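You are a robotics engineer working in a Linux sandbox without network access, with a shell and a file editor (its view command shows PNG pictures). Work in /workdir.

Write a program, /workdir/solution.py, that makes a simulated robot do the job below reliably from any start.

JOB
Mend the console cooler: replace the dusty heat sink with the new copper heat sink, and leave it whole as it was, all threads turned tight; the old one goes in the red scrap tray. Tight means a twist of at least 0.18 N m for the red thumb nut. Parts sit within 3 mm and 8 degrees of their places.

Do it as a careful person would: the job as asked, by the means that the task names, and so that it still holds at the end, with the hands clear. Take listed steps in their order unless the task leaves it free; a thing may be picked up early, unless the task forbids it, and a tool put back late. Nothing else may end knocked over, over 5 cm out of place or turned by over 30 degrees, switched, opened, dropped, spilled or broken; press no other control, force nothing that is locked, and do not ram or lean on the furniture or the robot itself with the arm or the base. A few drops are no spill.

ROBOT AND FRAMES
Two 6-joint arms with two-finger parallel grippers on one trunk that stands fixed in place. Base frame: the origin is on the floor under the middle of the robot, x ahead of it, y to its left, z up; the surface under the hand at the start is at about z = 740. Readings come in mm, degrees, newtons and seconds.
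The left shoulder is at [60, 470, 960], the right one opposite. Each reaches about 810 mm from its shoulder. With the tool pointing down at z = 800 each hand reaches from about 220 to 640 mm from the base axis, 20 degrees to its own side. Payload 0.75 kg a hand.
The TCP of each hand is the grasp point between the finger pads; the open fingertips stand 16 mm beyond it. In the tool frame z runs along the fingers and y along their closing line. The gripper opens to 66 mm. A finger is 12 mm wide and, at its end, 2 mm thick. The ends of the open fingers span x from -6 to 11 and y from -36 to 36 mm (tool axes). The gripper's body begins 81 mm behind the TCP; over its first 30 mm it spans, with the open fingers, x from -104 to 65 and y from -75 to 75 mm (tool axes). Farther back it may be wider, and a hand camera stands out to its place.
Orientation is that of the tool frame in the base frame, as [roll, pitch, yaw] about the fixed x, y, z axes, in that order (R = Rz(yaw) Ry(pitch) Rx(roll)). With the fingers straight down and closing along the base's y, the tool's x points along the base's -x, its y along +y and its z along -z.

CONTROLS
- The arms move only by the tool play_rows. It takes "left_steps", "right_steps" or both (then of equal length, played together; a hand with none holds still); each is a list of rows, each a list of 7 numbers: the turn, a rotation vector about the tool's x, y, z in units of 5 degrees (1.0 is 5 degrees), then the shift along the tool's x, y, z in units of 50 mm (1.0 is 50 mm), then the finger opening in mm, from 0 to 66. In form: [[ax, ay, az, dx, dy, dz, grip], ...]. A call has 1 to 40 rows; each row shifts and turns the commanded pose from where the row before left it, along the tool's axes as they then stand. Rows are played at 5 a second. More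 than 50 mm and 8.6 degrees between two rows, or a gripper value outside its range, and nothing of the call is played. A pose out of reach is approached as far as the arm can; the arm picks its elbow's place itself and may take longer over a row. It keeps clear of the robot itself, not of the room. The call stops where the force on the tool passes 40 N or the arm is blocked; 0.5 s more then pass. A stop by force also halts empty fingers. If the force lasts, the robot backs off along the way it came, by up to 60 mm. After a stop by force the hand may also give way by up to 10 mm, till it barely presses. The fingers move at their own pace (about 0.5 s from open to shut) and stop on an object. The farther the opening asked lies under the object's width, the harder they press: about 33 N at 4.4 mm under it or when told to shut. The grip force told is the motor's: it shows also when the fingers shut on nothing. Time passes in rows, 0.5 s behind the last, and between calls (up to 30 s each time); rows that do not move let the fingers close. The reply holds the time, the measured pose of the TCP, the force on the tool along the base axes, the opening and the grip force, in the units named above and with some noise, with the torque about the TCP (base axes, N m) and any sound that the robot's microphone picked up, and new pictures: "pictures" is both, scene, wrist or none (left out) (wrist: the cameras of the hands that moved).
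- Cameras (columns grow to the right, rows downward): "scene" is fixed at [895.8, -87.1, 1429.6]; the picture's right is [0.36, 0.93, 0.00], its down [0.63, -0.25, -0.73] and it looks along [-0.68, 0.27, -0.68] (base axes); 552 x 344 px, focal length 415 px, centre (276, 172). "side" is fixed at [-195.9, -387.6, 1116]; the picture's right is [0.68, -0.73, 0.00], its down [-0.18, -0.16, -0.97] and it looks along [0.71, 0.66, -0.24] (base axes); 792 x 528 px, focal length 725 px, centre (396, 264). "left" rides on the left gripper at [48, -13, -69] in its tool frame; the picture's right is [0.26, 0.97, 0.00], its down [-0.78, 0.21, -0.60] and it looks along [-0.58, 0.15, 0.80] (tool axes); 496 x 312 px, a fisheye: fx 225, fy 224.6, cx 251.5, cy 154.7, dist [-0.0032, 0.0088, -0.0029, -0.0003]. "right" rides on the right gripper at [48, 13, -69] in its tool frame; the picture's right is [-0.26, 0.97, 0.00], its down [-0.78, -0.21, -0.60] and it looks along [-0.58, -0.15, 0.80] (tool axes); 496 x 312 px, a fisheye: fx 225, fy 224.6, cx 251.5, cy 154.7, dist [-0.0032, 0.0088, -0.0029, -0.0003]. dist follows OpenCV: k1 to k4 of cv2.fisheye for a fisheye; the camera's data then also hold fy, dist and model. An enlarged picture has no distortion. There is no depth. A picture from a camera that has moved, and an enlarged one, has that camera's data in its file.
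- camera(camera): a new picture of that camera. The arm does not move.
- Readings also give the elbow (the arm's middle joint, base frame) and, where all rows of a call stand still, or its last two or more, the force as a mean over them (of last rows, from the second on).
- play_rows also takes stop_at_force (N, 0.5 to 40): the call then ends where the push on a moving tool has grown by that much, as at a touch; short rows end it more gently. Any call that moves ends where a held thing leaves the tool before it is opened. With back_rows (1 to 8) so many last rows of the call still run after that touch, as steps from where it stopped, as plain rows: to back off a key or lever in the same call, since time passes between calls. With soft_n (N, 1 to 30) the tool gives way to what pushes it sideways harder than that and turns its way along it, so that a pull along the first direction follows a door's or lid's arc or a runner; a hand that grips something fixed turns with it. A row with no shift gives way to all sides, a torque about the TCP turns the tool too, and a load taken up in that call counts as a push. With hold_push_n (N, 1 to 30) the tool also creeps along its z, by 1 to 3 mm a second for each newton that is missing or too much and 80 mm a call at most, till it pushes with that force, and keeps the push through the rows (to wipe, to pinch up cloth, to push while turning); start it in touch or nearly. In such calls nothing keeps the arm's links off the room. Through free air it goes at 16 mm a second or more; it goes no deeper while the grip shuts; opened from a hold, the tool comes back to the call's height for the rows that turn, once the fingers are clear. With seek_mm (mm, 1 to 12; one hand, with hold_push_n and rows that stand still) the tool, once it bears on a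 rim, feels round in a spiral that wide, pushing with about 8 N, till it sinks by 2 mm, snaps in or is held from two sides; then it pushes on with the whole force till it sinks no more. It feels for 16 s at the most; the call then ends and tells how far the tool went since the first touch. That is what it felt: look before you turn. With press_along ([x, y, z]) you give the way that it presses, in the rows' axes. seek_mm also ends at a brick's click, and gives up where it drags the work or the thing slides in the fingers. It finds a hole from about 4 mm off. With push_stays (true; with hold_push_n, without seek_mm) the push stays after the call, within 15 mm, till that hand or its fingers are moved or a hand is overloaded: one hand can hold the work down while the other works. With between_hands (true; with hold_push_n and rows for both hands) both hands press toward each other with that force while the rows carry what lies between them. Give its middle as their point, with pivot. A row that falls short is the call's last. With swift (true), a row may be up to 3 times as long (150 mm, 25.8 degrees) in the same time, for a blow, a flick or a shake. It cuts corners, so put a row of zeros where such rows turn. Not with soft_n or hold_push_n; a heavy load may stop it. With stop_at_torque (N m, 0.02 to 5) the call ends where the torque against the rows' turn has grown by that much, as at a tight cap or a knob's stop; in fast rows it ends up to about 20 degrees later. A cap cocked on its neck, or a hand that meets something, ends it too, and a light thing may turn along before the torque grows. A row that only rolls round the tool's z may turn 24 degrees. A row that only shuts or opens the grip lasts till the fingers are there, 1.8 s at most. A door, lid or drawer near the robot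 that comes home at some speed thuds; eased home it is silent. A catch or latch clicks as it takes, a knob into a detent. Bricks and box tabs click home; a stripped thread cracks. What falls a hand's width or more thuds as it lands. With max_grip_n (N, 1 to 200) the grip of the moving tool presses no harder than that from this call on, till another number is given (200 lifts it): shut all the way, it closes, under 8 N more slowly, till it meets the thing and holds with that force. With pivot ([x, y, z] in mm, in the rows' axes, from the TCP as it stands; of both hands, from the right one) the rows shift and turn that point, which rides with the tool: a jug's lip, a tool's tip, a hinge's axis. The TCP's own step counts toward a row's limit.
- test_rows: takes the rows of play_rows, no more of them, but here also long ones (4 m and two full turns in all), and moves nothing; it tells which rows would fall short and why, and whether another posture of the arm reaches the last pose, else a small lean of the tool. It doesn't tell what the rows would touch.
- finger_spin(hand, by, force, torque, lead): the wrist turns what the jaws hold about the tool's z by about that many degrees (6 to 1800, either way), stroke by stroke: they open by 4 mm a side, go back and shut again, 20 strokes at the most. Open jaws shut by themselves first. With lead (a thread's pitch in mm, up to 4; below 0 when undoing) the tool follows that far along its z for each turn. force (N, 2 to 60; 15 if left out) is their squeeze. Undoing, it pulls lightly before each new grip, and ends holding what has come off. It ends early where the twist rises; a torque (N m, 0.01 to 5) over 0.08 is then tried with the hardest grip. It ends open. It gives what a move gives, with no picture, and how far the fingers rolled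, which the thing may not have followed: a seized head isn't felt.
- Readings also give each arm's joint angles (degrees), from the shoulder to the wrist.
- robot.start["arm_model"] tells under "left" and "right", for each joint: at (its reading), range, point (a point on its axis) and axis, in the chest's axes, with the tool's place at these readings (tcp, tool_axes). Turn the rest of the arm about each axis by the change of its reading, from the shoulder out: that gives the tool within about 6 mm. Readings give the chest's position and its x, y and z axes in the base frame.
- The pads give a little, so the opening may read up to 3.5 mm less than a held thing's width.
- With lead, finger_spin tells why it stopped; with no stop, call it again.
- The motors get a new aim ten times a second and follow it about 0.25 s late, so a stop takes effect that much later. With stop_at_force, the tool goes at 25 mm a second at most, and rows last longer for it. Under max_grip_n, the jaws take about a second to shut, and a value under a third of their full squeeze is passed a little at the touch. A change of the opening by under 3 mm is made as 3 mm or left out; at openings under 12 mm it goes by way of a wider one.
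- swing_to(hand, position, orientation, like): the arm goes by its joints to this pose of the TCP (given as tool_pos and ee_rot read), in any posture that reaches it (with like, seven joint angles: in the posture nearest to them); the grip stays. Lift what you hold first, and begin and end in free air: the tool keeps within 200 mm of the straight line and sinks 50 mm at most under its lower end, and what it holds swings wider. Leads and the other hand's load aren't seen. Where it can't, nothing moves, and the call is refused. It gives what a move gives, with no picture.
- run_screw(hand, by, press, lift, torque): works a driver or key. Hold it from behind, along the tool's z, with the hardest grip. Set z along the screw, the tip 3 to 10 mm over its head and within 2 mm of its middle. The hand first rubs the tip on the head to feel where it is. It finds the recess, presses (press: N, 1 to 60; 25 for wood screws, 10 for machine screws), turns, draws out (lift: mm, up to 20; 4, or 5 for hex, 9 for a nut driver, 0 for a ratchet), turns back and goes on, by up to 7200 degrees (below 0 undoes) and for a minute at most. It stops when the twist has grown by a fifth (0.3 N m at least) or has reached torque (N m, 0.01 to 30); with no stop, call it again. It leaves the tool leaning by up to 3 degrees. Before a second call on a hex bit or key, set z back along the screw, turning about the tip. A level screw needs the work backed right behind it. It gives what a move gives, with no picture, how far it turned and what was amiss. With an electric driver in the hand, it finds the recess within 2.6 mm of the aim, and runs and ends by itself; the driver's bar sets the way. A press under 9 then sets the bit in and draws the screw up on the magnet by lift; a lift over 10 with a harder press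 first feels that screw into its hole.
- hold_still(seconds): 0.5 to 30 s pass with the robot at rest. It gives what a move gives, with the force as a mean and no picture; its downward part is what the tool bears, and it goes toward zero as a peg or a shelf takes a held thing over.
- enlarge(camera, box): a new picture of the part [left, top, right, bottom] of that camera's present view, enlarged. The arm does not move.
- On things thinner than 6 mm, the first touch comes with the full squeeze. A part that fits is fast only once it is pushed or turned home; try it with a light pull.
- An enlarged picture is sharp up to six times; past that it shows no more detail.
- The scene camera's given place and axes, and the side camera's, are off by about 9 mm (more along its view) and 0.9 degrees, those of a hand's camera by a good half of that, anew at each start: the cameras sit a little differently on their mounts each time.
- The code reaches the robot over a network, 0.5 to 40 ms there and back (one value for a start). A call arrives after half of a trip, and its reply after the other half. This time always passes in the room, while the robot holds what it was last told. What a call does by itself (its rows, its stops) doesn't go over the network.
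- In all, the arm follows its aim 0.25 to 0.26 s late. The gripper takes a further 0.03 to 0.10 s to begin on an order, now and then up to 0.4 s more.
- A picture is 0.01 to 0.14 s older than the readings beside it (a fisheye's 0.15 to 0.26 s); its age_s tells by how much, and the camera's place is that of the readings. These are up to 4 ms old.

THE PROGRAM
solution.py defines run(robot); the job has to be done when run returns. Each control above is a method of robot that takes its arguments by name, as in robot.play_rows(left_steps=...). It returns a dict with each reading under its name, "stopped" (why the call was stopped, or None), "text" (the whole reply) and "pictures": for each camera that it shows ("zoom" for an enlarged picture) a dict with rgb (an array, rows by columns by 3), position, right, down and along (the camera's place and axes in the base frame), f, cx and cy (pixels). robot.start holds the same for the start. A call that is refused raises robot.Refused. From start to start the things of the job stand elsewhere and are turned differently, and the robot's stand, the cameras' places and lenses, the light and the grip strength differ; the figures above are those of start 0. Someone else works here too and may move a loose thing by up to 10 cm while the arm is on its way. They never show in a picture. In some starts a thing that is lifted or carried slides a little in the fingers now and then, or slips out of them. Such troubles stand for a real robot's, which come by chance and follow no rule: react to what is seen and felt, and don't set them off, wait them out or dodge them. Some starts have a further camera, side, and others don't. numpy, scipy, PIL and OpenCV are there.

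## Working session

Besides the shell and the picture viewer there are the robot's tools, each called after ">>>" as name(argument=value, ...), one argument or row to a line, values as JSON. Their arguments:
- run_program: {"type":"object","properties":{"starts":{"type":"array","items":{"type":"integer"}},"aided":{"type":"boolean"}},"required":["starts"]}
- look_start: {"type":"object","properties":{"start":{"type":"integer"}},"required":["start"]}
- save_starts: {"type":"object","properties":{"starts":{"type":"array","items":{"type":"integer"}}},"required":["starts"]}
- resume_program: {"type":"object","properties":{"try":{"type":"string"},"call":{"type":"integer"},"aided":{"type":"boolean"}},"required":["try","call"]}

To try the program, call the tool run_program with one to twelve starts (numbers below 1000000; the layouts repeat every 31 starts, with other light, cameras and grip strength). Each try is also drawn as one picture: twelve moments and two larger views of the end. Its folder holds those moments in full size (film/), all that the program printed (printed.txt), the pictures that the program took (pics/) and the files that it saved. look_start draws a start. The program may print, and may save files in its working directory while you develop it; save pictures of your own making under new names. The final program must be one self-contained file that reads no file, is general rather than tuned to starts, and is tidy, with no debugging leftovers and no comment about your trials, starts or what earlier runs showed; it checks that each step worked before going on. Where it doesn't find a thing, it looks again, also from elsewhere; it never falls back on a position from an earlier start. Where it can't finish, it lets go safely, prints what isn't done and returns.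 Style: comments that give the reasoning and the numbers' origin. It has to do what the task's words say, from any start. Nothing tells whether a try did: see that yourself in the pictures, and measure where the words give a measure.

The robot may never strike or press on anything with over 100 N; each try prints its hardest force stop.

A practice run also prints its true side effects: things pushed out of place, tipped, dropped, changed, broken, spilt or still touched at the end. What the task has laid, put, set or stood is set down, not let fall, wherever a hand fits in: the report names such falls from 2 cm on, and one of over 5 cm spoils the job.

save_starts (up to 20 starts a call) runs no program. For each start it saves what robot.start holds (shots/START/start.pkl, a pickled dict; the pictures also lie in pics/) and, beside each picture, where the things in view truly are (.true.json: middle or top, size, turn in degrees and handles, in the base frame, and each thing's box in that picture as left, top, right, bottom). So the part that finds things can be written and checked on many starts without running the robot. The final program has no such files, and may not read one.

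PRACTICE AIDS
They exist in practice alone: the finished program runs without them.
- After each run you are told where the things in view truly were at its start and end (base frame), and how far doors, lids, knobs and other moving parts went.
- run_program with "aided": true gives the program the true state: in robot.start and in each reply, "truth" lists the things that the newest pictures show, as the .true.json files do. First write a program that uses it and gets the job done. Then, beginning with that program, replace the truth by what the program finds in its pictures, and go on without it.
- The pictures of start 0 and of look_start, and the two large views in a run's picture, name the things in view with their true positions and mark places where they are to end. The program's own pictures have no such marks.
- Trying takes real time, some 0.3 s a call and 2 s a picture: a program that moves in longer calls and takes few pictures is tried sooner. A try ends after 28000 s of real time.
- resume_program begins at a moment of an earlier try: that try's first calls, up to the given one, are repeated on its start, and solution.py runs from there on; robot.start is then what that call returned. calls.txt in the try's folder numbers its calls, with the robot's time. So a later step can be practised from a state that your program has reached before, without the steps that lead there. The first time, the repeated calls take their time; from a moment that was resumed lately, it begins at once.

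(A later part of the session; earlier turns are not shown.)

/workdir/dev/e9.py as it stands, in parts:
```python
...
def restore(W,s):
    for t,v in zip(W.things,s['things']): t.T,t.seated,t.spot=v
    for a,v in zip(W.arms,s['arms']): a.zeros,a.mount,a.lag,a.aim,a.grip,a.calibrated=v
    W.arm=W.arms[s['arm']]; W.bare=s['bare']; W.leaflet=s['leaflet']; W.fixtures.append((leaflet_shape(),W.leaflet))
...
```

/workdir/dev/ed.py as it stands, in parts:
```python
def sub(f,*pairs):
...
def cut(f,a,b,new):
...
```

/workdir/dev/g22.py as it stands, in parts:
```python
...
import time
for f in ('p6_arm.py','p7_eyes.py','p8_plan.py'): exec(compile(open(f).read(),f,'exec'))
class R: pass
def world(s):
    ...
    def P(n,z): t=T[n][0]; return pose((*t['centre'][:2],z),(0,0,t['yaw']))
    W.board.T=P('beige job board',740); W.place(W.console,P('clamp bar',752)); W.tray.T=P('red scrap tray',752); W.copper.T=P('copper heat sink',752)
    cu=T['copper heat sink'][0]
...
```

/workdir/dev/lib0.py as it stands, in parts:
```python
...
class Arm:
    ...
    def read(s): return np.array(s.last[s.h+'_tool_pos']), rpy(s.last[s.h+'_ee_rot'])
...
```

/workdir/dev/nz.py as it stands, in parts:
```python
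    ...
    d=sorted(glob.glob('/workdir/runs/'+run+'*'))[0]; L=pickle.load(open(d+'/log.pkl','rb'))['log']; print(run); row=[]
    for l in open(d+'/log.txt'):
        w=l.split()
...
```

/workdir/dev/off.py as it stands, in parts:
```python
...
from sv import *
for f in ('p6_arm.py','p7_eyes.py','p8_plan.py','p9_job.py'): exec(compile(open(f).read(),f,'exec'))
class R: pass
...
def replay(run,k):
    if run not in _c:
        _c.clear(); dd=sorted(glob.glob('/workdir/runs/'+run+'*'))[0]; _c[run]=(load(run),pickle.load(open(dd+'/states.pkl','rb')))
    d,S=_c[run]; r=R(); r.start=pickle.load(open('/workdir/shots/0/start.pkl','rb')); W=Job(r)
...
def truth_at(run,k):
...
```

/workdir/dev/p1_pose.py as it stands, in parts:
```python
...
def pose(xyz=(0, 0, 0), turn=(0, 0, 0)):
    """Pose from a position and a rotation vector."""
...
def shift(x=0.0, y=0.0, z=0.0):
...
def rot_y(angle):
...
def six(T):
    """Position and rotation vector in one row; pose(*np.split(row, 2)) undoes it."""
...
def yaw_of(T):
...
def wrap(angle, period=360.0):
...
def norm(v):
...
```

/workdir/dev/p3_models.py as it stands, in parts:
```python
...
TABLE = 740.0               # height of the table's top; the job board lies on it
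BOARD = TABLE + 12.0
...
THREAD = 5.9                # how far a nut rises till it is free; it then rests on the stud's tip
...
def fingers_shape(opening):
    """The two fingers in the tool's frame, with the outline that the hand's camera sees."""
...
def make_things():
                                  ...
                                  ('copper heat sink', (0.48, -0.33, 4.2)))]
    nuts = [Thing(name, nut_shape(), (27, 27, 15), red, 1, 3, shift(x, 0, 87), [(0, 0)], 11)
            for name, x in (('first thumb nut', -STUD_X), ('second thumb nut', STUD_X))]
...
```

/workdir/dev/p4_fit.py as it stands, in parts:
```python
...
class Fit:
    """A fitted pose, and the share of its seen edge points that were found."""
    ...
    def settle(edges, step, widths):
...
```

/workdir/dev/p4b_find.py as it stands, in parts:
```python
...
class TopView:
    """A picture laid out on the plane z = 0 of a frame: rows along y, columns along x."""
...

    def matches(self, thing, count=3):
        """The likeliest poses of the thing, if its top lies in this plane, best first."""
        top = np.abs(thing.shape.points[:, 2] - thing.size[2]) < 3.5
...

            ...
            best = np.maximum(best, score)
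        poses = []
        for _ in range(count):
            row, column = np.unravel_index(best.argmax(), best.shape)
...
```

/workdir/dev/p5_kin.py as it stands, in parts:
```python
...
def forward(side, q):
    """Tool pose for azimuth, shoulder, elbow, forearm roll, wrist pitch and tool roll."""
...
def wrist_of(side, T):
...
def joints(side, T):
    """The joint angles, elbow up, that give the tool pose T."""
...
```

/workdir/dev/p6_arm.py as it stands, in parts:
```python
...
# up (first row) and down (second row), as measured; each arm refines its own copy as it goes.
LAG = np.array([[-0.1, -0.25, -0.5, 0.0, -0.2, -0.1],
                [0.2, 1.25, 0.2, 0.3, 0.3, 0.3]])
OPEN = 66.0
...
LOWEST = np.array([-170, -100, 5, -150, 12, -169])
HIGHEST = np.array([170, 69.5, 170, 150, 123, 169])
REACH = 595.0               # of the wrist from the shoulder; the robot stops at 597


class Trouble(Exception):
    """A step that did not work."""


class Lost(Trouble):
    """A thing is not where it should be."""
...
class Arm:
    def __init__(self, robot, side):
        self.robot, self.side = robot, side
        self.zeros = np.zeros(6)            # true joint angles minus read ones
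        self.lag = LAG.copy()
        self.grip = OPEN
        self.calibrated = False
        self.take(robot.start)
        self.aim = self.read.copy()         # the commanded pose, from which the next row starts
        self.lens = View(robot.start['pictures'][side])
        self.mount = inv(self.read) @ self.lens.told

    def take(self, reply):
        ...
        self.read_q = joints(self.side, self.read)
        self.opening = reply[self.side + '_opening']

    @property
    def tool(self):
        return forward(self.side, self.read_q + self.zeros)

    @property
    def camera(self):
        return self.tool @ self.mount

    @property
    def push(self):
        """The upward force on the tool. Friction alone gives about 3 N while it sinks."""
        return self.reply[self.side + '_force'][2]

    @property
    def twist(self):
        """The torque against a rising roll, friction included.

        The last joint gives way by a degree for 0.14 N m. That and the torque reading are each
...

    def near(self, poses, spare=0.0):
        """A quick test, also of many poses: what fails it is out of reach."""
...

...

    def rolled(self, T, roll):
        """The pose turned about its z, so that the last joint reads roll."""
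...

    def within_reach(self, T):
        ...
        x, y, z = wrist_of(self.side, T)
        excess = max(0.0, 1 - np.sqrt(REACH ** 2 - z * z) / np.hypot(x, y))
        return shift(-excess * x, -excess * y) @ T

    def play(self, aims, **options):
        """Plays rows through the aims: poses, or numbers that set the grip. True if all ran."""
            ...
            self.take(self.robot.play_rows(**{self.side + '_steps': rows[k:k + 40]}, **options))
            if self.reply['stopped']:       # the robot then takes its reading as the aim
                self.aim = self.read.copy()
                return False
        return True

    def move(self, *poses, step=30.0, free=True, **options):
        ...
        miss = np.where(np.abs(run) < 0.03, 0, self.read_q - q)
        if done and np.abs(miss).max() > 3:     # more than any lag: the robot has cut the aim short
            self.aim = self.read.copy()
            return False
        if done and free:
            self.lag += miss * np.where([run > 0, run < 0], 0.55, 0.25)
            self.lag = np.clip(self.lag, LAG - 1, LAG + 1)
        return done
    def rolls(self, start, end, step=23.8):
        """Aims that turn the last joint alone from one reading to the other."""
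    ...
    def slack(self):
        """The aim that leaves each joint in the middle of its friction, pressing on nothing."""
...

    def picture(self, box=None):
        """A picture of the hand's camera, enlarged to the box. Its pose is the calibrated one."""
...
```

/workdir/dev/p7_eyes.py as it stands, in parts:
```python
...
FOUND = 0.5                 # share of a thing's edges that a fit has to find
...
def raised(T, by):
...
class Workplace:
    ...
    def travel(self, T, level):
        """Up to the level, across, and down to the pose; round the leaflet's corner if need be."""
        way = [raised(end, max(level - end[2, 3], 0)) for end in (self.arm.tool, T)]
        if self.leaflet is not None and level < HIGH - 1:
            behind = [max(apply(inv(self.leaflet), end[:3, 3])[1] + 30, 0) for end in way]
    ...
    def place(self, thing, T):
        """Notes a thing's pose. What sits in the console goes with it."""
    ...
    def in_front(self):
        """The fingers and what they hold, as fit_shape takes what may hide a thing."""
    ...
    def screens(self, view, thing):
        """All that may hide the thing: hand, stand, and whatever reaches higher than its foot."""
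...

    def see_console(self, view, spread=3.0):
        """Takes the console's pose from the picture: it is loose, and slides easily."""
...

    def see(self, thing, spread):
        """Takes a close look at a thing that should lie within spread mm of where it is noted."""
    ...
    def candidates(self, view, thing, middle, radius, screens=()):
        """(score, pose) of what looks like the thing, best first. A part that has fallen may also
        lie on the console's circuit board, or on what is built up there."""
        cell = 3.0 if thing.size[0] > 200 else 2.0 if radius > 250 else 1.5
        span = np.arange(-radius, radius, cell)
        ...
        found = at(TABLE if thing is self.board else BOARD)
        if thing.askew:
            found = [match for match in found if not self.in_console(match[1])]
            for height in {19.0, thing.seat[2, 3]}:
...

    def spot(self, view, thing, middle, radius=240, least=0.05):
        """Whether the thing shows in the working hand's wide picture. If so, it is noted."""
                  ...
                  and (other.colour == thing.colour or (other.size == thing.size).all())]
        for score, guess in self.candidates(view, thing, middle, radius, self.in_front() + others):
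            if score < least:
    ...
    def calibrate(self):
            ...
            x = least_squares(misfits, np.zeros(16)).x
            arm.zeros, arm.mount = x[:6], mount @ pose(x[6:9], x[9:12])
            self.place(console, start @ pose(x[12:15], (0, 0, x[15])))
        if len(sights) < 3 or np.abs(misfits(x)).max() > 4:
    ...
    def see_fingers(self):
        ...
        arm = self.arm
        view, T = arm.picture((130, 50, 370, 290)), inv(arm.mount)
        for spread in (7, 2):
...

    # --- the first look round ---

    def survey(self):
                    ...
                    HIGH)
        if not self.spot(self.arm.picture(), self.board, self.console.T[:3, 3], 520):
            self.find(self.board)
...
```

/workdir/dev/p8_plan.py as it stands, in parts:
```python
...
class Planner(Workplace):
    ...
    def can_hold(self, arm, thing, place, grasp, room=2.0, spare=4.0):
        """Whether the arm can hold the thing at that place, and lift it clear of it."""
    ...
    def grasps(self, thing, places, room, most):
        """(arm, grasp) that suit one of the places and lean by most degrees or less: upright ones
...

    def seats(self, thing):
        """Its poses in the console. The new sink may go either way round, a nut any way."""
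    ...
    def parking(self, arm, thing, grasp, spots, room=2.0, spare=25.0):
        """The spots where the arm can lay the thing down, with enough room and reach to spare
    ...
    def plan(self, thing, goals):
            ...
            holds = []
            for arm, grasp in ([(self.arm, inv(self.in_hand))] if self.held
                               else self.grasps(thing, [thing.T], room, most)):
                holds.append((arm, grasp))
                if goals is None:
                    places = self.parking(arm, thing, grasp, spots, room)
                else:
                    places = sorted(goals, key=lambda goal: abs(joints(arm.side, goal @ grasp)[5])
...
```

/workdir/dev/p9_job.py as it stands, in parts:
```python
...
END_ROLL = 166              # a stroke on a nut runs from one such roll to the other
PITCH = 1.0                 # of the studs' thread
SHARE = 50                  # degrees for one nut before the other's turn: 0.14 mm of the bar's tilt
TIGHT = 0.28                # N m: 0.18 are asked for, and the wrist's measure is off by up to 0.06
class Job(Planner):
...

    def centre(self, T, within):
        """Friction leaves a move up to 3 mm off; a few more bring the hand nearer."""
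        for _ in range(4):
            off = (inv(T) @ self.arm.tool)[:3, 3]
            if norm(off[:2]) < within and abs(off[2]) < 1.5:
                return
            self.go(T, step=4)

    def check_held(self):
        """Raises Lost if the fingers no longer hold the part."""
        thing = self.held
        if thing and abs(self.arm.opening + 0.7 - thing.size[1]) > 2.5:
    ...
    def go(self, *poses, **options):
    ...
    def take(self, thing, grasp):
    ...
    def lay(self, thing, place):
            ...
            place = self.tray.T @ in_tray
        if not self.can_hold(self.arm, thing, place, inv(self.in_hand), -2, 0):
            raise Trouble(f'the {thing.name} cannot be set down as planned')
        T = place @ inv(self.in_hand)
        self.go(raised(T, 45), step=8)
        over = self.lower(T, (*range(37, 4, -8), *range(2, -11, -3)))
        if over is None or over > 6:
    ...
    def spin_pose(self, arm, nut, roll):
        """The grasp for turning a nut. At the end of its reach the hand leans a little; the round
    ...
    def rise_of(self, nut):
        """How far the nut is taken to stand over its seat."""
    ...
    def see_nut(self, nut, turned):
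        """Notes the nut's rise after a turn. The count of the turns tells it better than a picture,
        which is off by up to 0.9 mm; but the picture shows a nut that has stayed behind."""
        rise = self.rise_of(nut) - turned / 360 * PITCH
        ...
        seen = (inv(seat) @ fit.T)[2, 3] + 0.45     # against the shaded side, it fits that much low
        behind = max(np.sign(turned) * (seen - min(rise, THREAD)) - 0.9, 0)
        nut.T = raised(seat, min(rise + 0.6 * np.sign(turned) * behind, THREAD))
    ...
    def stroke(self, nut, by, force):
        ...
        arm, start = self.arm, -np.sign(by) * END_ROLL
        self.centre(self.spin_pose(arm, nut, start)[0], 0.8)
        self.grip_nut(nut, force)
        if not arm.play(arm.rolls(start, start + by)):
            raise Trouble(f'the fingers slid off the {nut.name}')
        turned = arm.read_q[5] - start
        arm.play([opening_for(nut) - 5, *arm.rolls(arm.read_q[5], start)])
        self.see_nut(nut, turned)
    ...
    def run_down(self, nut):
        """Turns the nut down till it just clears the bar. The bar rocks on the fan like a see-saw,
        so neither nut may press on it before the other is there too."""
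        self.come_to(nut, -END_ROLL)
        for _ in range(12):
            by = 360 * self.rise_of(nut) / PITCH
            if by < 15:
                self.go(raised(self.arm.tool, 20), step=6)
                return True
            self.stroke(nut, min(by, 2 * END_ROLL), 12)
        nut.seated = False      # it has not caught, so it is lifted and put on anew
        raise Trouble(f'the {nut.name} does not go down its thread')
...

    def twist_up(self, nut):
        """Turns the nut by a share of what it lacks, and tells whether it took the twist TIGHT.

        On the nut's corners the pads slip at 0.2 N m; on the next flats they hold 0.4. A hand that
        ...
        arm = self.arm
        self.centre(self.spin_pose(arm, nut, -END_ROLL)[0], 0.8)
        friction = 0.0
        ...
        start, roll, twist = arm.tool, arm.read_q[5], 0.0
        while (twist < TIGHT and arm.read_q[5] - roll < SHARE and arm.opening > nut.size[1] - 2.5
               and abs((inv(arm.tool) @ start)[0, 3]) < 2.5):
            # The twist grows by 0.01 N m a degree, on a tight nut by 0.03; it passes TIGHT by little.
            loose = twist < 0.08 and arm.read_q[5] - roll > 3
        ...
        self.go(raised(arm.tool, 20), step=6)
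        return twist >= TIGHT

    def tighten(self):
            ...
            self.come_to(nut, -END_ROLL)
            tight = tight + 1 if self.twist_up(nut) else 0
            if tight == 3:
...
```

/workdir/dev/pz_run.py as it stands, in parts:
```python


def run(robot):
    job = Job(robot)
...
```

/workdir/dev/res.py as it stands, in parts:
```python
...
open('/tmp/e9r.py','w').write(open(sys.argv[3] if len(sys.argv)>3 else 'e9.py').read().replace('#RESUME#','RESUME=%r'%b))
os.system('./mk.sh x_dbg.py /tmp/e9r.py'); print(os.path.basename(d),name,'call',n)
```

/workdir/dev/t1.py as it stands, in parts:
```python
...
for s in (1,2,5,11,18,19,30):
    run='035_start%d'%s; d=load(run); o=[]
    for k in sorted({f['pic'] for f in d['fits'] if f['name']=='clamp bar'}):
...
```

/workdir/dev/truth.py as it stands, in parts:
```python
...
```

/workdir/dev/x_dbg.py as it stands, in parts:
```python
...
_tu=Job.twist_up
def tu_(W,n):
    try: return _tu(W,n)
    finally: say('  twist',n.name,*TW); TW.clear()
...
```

```bash
cd /workdir/dev; cat ed.py; mkdir -p bak; cp p*_*.py bak/; cat > /tmp/e.py <<'E'
exec(open('ed.py').read())
# ---- arm
sub('p6_arm.py',"""LAG = np.array([[-0.1, -0.25, -0.5, 0.0, -0.2, -0.1],
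                [0.2, 1.25, 0.2, 0.3, 0.3, 0.3]])""","""LAG = np.array([[-0.15, 0.3, 0.0, -0.15, -0.25, -0.25],
                [0.15, 1.8, 0.6, 0.15, 0.25, 0.25]])""",
"""REACH = 595.0               # of the wrist from the shoulder; the robot stops at 597
""","""STRAIGHTEST = 33.0          # the elbow's angle at full reach; the robot stops it at 31
""",
"""        self.aim = self.read.copy()         # the commanded pose, from which the next row starts
""","""        self.aim = self.slack()             # the commanded pose, from which the next row starts
""",
"""        self.opening = reply[self.side + '_opening']
""","""        self.opening = reply[self.side + '_opening']
        if reply.get('stopped'):            # the robot then takes its reading as the aim
            self.aim = self.read.copy()
""",
"""            if self.reply['stopped']:       # the robot then takes its reading as the aim
                self.aim = self.read.copy()
                return False
""","""            if self.reply['stopped']:
                return False
""",
"""        if done and np.abs(miss).max() > 3:     # more than any lag: the robot has cut the aim short
            self.aim = self.read.copy()
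            return False
        if done and free:
            self.lag += miss * np.where([run > 0, run < 0], 0.55, 0.25)
""","""        if done and np.abs(miss).max() > 3:     # more than any lag: the robot has cut the aim short
            self.settle()
            return False
        if done and free:       # sag shifts both lags of a joint, friction only the one in use
            self.lag += miss * np.where([run > 0, run < 0], 0.5, 0.3)
""",
"""    def picture(self, box=None):""","""    def settle(self):
        \"\"\"Sets the commanded pose anew, without moving. No reading tells that pose, and rows only
        add to it, so the noted one drifts; but a swing states it outright.\"\"\"
        T = self.slack()
        try:
            reply = self.robot.swing_to(
                hand=self.side, position=T[:3, 3].tolist(), like=self.reply[self.side + '_joint angles'],
                orientation=Rotation.from_matrix(T[:3, :3]).as_euler('xyz', degrees=True).tolist())
        except self.robot.Refused:
            return
        self.aim = T
        self.take(reply)

    def picture(self, box=None):""")
cut('p6_arm.py','    def near(self, poses','    def rolled(self',"""    @property
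    def reach(self):
        \"\"\"How far the wrist gets from the shoulder.\"\"\"
        return norm(wrist_of(self.side, forward(self.side, (0, 0, STRAIGHTEST + self.zeros[2], 0, 0, 0))))

    def near(self, poses, spare=0.0):
        \"\"\"Whether a pose, or each of many, is near enough to leave spare mm of reach.\"\"\"
        return np.linalg.norm(wrist_of(self.side, poses), axis=-1) < self.reach - spare

    def reaches(self, T, spare=0.0):
        \"\"\"Whether the pose can be taken, with spare mm of reach and degrees of roll left.\"\"\"
        if not self.near(T, spare):
            return False
        q = joints(self.side, T) - self.zeros
        return (q > LOWEST).all() and (q < HIGHEST).all() and abs(q[5]) < HIGHEST[5] - spare

""")
sub('p6_arm.py',"np.sqrt(REACH ** 2 - z * z)","np.sqrt(self.reach ** 2 - z * z)",
"""        self.zeros = np.zeros(6)            # true joint angles minus read ones
""","""        self.zeros = np.zeros(6)            # true joint angles minus read ones
        self.reach = reach_of(0.0)          # how far the wrist gets from the shoulder
""")
cut('p6_arm.py','    @property\n    def reach(self)','    def near(self, poses','')
sub('p6_arm.py',"""class Trouble(Exception):""","""def reach_of(elbow_zero):
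    return norm(wrist_of('left', forward('left', (0, 0, STRAIGHTEST + elbow_zero, 0, 0, 0))))


class Trouble(Exception):""")
# ---- eyes
sub('p7_eyes.py',"""        way = [raised(end, max(level - end[2, 3], 0)) for end in (self.arm.tool, T)]
""","""        self.arm.settle()
        way = [raised(end, max(level - end[2, 3], 0)) for end in (self.arm.tool, T)]
""",
"""            arm.zeros, arm.mount = x[:6], mount @ pose(x[6:9], x[9:12])
""","""            arm.zeros, arm.reach, arm.mount = x[:6], reach_of(x[2]), mount @ pose(x[6:9], x[9:12])
""",
"""        if not self.spot(self.arm.picture(), self.board, self.console.T[:3, 3], 520):""",
"""        if not self.spot(self.arm.picture(), self.board, self.console.T[:3, 3]):""",
"""    def spot(self, view, thing, middle, radius=240, least=0.05):""","""    def spot(self, view, thing, middle, least=0.05):""",
"""self.candidates(view, thing, middle, radius, self.in_front() + others):""","""self.candidates(view, thing, middle, 240, self.in_front() + others):""")
cut('p7_eyes.py','        cell = 3.0 if thing.size[0] > 200','        if thing.askew:\n            found =',"""        if thing is self.board:     # the console stands about on its middle
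            middle, radius = self.console.T[:3, 3], 120
        cell = 3.0 if thing.size[0] > 200 else 2.0 if radius > 250 else 1.5
        span = np.arange(-1, 1, cell / (radius + thing.size[0] / 2)) * (radius + thing.size[0] / 2)

        def at(level):
            return TopView(view, shift(*middle[:2], level + thing.size[2]), span, span,
                           screens).matches(thing, radius)

        found = at(TABLE if thing is self.board else BOARD)
""")
cut('p7_eyes.py','    def see_console(self, view','    def see(self, thing',"""    def see_console(self, view):
        \"\"\"Takes the console's pose from the picture: it is loose, and slides easily.

        True fits find 70 to 90 % of its edges, those that lock on beside it up to 65 %. So a
        poor fit may confirm its place, but not change it.
        \"\"\"
        fits = []
        for spread in (3.0, 10.0):
            fits.append(self.fit(view, self.console, [self.console.T],
                                 (spread, spread, 1.5, 0.4, 0.4, spread / 2)))
            if fits[-1].share > 0.75:
                break
        fit = max(fits, key=lambda fit: fit.share)
        if fit.share < (FOUND if norm(six(inv(self.console.T) @ fit.T)) < 2.5 else 0.67):
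            raise Lost(self.console)
        self.place(self.console, fit.T)

""")
cut('p7_eyes.py',"        view, T = arm.picture((130, 50, 370, 290)), inv(arm.mount)","    # --- the first look round","""        view, fingers = arm.picture((130, 50, 370, 290)), fingers_shape(min(arm.opening, OPEN))
        fit = Fit(inv(arm.mount))
        for spread in (7, 4, 2):    # at a wrong distance one finger alone fits, so several are tried
            fit = max((fit_shape(view, fingers, shift(z=z) @ fit.T, np.eye(4), [spread] * 3 + [0.5] * 3)
                       for z in (-spread, 0, spread)), key=lambda fit: fit.share)
        return inv(fit.T) if fit.share > FOUND else arm.mount

""")
sub('p4b_find.py','''    def matches(self, thing, count=3):
        """The likeliest poses of the thing, if its top lies in this plane, best first."""''','''    def matches(self, thing, radius):
        """The three likeliest poses of the thing, with their scores, if its top lies in this plane
        and its middle within radius of the frame's."""''',
"""        poses = []
        for _ in range(count):""","""        best *= np.hypot(*np.meshgrid(self.xs, self.ys)) < radius
        poses = []
        for _ in range(3):""")
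sub('p3_models.py',"(27, 27, 15), red, 1, 3, shift(x, 0, 87)","(27, 27, 15), red, 1, 4, shift(x, 0, 87)")
# ---- planner
sub('p8_plan.py',"""    def seats(self, thing):""",'''    def held_grasps(self):
        """The grasp on the held part. Then the same with the part up to 12 degrees aslant, which
        may suit the arm better: it is set down on an edge, 12 mm high at most, and settles."""
        for tilt in (0, 4, -4, 8, -8, 12, -12):
            high = self.held.size[0] * abs(np.sin(np.radians(tilt)))
            if high < 12:
                yield self.arm, shift(z=high / 2) @ rot_y(tilt) @ inv(self.in_hand)

    def seats(self, thing):''',
"""            for arm, grasp in ([(self.arm, inv(self.in_hand))] if self.held
                               else self.grasps(thing, [thing.T], room, most)):
""","""            for arm, grasp in self.held_grasps() if self.held else self.grasps(thing, [thing.T], room, most):
""",
"""                    places = self.parking(arm, thing, grasp, spots, room)
""","""                    places = self.parking(arm, thing, grasp, spots, room, 25 if room > 0 else 5)
""")
# ---- job
cut('p9_job.py','    def centre(self, T, within):','    def check_held(self)','''    def centre(self, T, within):
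        """Brings the hand to the pose. The joints stick and jump, which leaves any move 1 or 2 mm
        off by chance; so it is repeated till it ends near enough, asking a little less each time."""
        for ease in np.arange(0, 2, 0.12):
            off = (inv(T) @ self.arm.tool)[:3, 3]
            if norm(off[:2]) < within + ease and abs(off[2]) < 1.5 + ease:
                return
            self.go(T, step=4)
        raise Trouble('the hand does not get to its place')

''')
sub('p9_job.py',"""        if not self.can_hold(self.arm, thing, place, inv(self.in_hand), -2, 0):
            raise Trouble(f'the {thing.name} cannot be set down as planned')
        T = place @ inv(self.in_hand)
        self.go(raised(T, 45), step=8)
""","""        T = next((place @ grasp for arm, grasp in self.held_grasps()
                  if self.can_hold(arm, thing, place, grasp, -2, 0)), None)
        if T is None:
            raise Trouble(f'the {thing.name} cannot be set down as planned')
        self.go(raised(T, 45), step=8)
""",
"""        which is off by up to 0.9 mm; but the picture shows a nut that has stayed behind.""",
"""        which is off by up to 1.5 mm; but the picture shows a nut that has stayed far behind.""",
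"""(seen - min(rise, THREAD)) - 0.9, 0)""","""(seen - min(rise, THREAD)) - 1.5, 0)""",
"""        if not arm.play(arm.rolls(start, start + by)):
            raise Trouble(f'the fingers slid off the {nut.name}')
        turned = arm.read_q[5] - start
""","""        done = arm.play(arm.rolls(start, start + by))
        turned = arm.read_q[5] - start
        if not done:        # the nut is noted as low as it may be, for it may have become tight
            nut.T = raised(nut.T, -min(max(turned, by) / 360 * PITCH, self.rise_of(nut)))
            raise Trouble(f'the fingers slid off the {nut.name}')
""",
"""        \"\"\"Turns the nut down till it just clears the bar. The bar rocks on the fan like a see-saw,
        so neither nut may press on it before the other is there too.\"\"\"
""","""        \"\"\"Turns the nut down till it just clears the bar. The bar rocks on the fan like a see-saw,
        so neither nut may press on it before the other is there too. The last half turn is felt,
        since a fast stroke on a tight nut would drag the console.\"\"\"
""",
"""            by = 360 * self.rise_of(nut) / PITCH
            if by < 15:
                self.go(raised(self.arm.tool, 20), step=6)
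                return True
            self.stroke(nut, min(by, 2 * END_ROLL), 12)
""","""            left = 360 * self.rise_of(nut) / PITCH
            if left < 220:
                self.twist_up(nut, left, TIGHT / 2)
                return True
            self.stroke(nut, min(left - 180, 2 * END_ROLL), 12)
""",
"""    def twist_up(self, nut):
        \"\"\"Turns the nut by a share of what it lacks, and tells whether it took the twist TIGHT.
""","""    def twist_up(self, nut, by, enough):
        \"\"\"Does the nut up in steps, by so many degrees at most; tells whether it took enough twist.
""",
"""        while (twist < TIGHT and arm.read_q[5] - roll < SHARE and""","""        while (twist < enough and arm.read_q[5] - roll < by and""",
"""on a tight nut by 0.03; it passes TIGHT by little.""","""on a tight nut by 0.03, so it ends little too high.""",
"""        return twist >= TIGHT""","""        return twist >= enough""",
"""self.twist_up(nut) else 0""","""self.twist_up(nut, SHARE, TIGHT) else 0""",
"self.spin_pose(arm, nut, start)[0], 0.8)","self.spin_pose(arm, nut, start)[0], 0.9)",
"self.spin_pose(arm, nut, -END_ROLL)[0], 0.8)","self.spin_pose(arm, nut, -END_ROLL)[0], 0.9)")
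sub('x_dbg.py',"""def tu_(W,n):
    try: return _tu(W,n)""","""def tu_(W,n,*a):
    try: return _tu(W,n,*a)""")
sub('e9.py',"for a,v in zip(W.arms,s['arms']): a.zeros,a.mount,a.lag,a.aim,a.grip,a.calibrated=v","for a,v in zip(W.arms,s['arms']): a.zeros,a.mount,a.lag,a.aim,a.grip,a.calibrated=v; a.reach=reach_of(a.zeros[2])")
E
python3 /tmp/e.py && ./mk.sh x_dbg.py e9.py; grep -n REACH p*.py g22.py
```

```text
def sub(f,*pairs):
    s=open(f).read()
    for a,b in zip(pairs[::2],pairs[1::2]):
        assert s.count(a)==1,(f,s.count(a),a)
        s=s.replace(a,b)
    open(f,'w').write(s)
def cut(f,a,b,new):
    s=open(f).read(); i=s.index(a); j=s.index(b,i) if b else len(s)
    open(f,'w').write(s[:i]+new+s[j:])
1985 ../solution.py
```

```bash
cd /workdir/dev; python3 - <<'E'
exec(open('off.py').read())
import time
for run in ['036_start%d'%s for s in (3,7,10,12,4,9,31,32,6,8,25,30)]+['035_start%d'%s for s in (1,2,5,11,18,19)]:
    d=load(run); k=[f['pic'] for f in d['fits'] if f['name']=='job board'][0]
    W,view,f=replay(run,k); l=[l for l in open(glob.glob('/workdir/runs/'+run)[0]+'/log.txt') if 'calibrated' in l][0]
    v=[float(x) for x in l.split('console')[1].replace('[',' ').replace(']',' ').split()]; W.place(W.console,pose(v[:3],(0,0,v[3])))
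    t0=time.time(); c=W.candidates(view,W.board,None,0,W.in_front()); ok=W.spot(view,W.board,None); tr=[x for x in truth_at(run,k) if 'job board' in x['name']][0]
    print(run,[round(s,2) for s,T in c],ok,ok and (W.board.T[:2,3]-tr['centre'][:2]).round(),ok and round(wrap(yaw_of(W.board.T)-tr['yaw'],180),1),'%.1f'%(time.time()-t0))
E
python3 g22.py 1 3 18 30 2>&1 | cut -c1-250
```

```text
036_start3 [np.float64(0.27), np.float64(0.0), np.float64(0.0)] True [11.  2.] 0.5 5.1
036_start7 [np.float64(0.29), np.float64(0.0), np.float64(0.0)] True [-1. -1.] -0.2 5.2
036_start10 [np.float64(0.21), np.float64(0.0), np.float64(0.0)] False False False 5.1
036_start12 [np.float64(0.32), np.float64(0.0), np.float64(0.0)] True [-3. -3.] 0.0 4.9
036_start4 [np.float64(0.32), np.float64(0.0), np.float64(0.0)] True [-1.  5.] 0.7 4.9
036_start9 [np.float64(0.4), np.float64(0.0), np.float64(0.0)] True [-1.  3.] 0.1 5.1
036_start31 [np.float64(0.31), np.float64(0.0), np.float64(0.0)] True [8. 3.] 0.5 5.0
036_start32 [np.float64(0.25), np.float64(0.0), np.float64(0.0)] False False False 4.9
036_start6 [np.float64(0.26), np.float64(0.0), np.float64(0.0)] True [4. 1.] -0.6 4.9
036_start8 [np.float64(0.33), np.float64(0.0), np.float64(0.0)] True [-5.  0.] -0.2 4.8
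036_start25 [np.float64(0.33), np.float64(0.0), np.float64(0.0)] True [6. 1.] 0.8 5.0
036_start30 [np.float64(0.38), np.float64(0.0), np.float64(0.0)] True [5. 1.] -0.5 5.0
035_start1 [np.float64(0.32), np.float64(0.0), np.float64(0.0)] True [2. 0.] 0.7 5.0
035_start2 [np.float64(0.36), np.float64(0.0), np.float64(0.0)] True [5. 1.] 1.0 5.0
035_start5 [np.float64(0.29), np.float64(0.2), np.float64(0.0)] False False False 5.1
035_start11 [np.float64(0.33), np.float64(0.0), np.float64(0.0)] True [1. 2.] 0.3 5.0
035_start18 [np.float64(0.37), np.float64(0.0), np.float64(0.0)] True [ 2. -1.] 0.8 4.9
035_start19 [np.float64(0.36), np.float64(0.0), np.float64(0.0)] True [10.  1.] 0.1 5.0
1 r0(198,168) r0(-81,-95) r0(-33,152) r0(70,160) r0(326,247) | tray r30 | cu r0 | r0 r0 r0 r0 r0 4s
3 r0(238,-7) r0(94,96) r0(-41,160) r0(70,160) r0(150,-23) | tray r0(278,184)>r33 | cu r0 | r0 r0 r0 r0 r0 5s
18 l0(-346,-79) l12(-354,160) l0(-154,40) l0(-370,88) l0(-194,-63) | tray l0 | cu r30 | l0 l0 l0 l0 l12 5s
30 r0(254,8) r0(254,160) r0(142,168) r0(358,88) r0(5,168) | tray r15(-146,-56)>l27 | cu r0 | r0 r0 r0 r0 r0 6s
```

```bash
cd /workdir/dev; cat > bd.py <<'E'
exec(open('off.py').read())
ims=[]
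for run in sys.argv[1:]:
    d=load(run); k=[f['pic'] for f in d['fits'] if f['name']=='job board'][0]
    W,view,f=replay(run,k); l=[l for l in open(glob.glob('/workdir/runs/'+run)[0]+'/log.txt') if 'calibrated' in l][0]
    v=[float(x) for x in l.split('console')[1].replace('[',' ').replace(']',' ').split()]; W.place(W.console,pose(v[:3],(0,0,v[3])))
    c=W.candidates(view,W.board,None,0,W.in_front()); tr=[x for x in truth_at(run,k) if 'job board' in x['name']][0]; Tt=pose((*tr['centre'][:2],740),(0,0,tr['yaw']))
    ft=W.fit(view,W.board,[Tt],(6,6,3,1,1,4)); fc=W.fit(view,W.board,[c[0][1]],(6,6,3,1,1,4))
    print(run,'true fit',ft.share,ft.count,len(W.board.shape.points),'cand',six(inv(Tt)@c[0][1]).round(),fc.share,fc.count)
    ims.append(draw(view,[(W.board.shape,inv(view.pose)@T,W.screens(view,W.board)) for T in (Tt,c[0][1])],1.4))
grid(ims,2)
E
python3 bd.py 036_start10 036_start32 035_start5 036_start3
```

```text
036_start10 true fit 0.8918247730610978 52 216 cand [  5.   1.   0.   0.   0. 180.] 0.8903360033140384 51
036_start32 true fit 0.8762661141162558 73 216 cand [  -1.    1.    0.   -0.   -0. -178.] 0.875137359774829 73
035_start5 true fit 0.8908008937614584 72 216 cand [  5.  -3.   0.   0.   0. 180.] 0.8913614151255591 73
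036_start3 true fit 0.8436285050855108 94 216 cand [ -11.    5.    0.   -0.   -0. -179.] 0.8424528011046515 95
```

View /tmp/m.png

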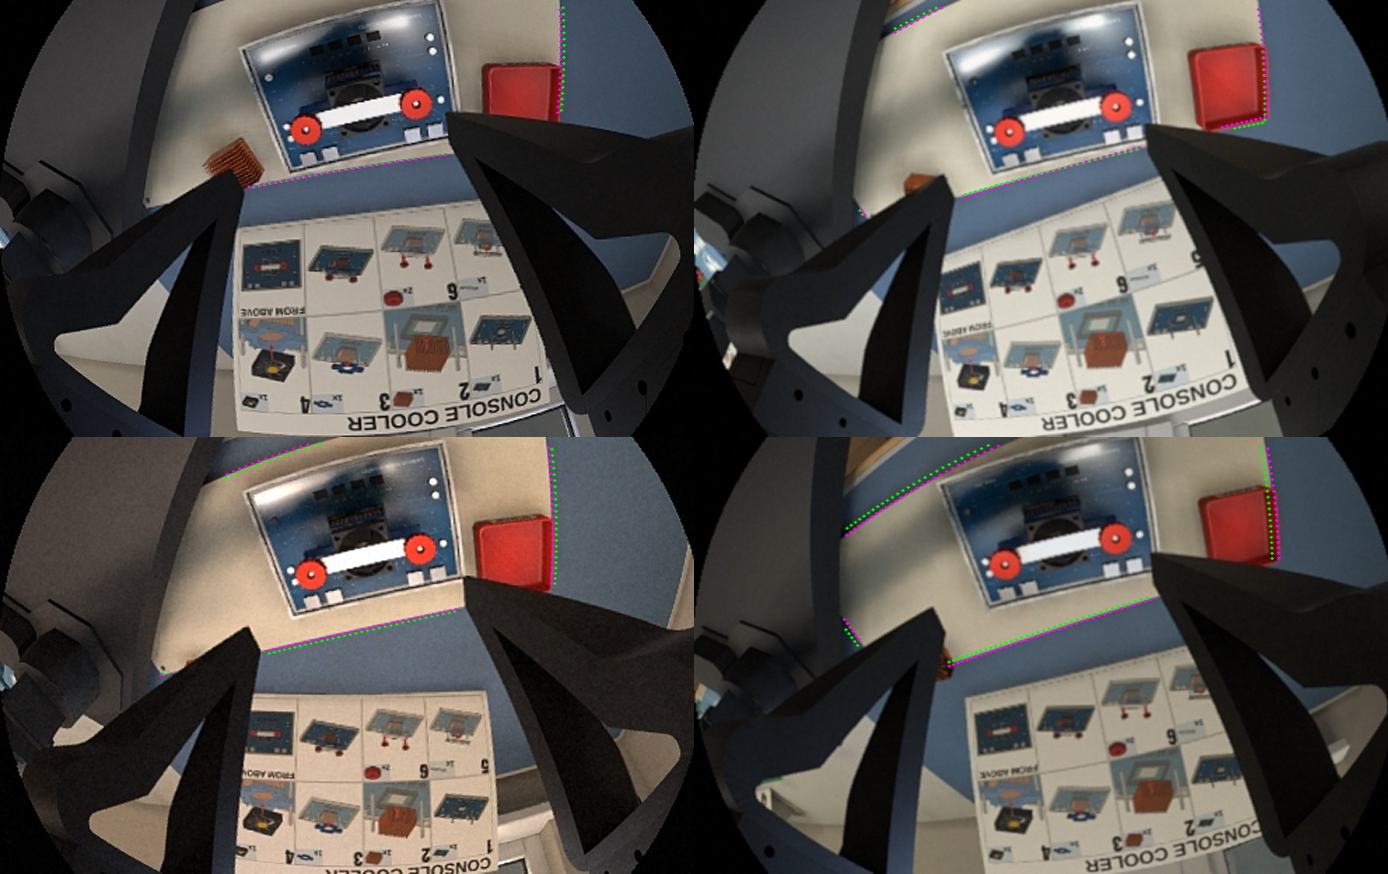

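```bash
cd /workdir/dev && cat mk.sh && wc -l p*.py && grep -n "0.35" p7_eyes.py
```

```text
#!/bin/bash
# mk.sh files... : concatenates the solution's pieces and the extra files
cd /workdir/dev; cat $(LC_ALL=C ls p[0-9]*_*.py) pz_run.py "$@" > ../solution.py; python3 -m py_compile ../solution.py && wc -l ../solution.py
   10 p0_head.py
   57 p1_pose.py
  106 p2_shape.py
  210 p3_models.py
  172 p4_fit.py
   67 p4b_find.py
   52 p5_kin.py
  188 p6_arm.py
  394 p7_eyes.py
  140 p8_plan.py
  443 p9_job.py
   17 plot.py
   13 pz_run.py
 1869 total
244:            if fit.share > thing.least and fit.count > 0.35 * len(thing.shape.points):
370:        plain = ndimage.binary_erosion(top.seen & (np.abs(top.edges) < 0.35), border_value=1)
```

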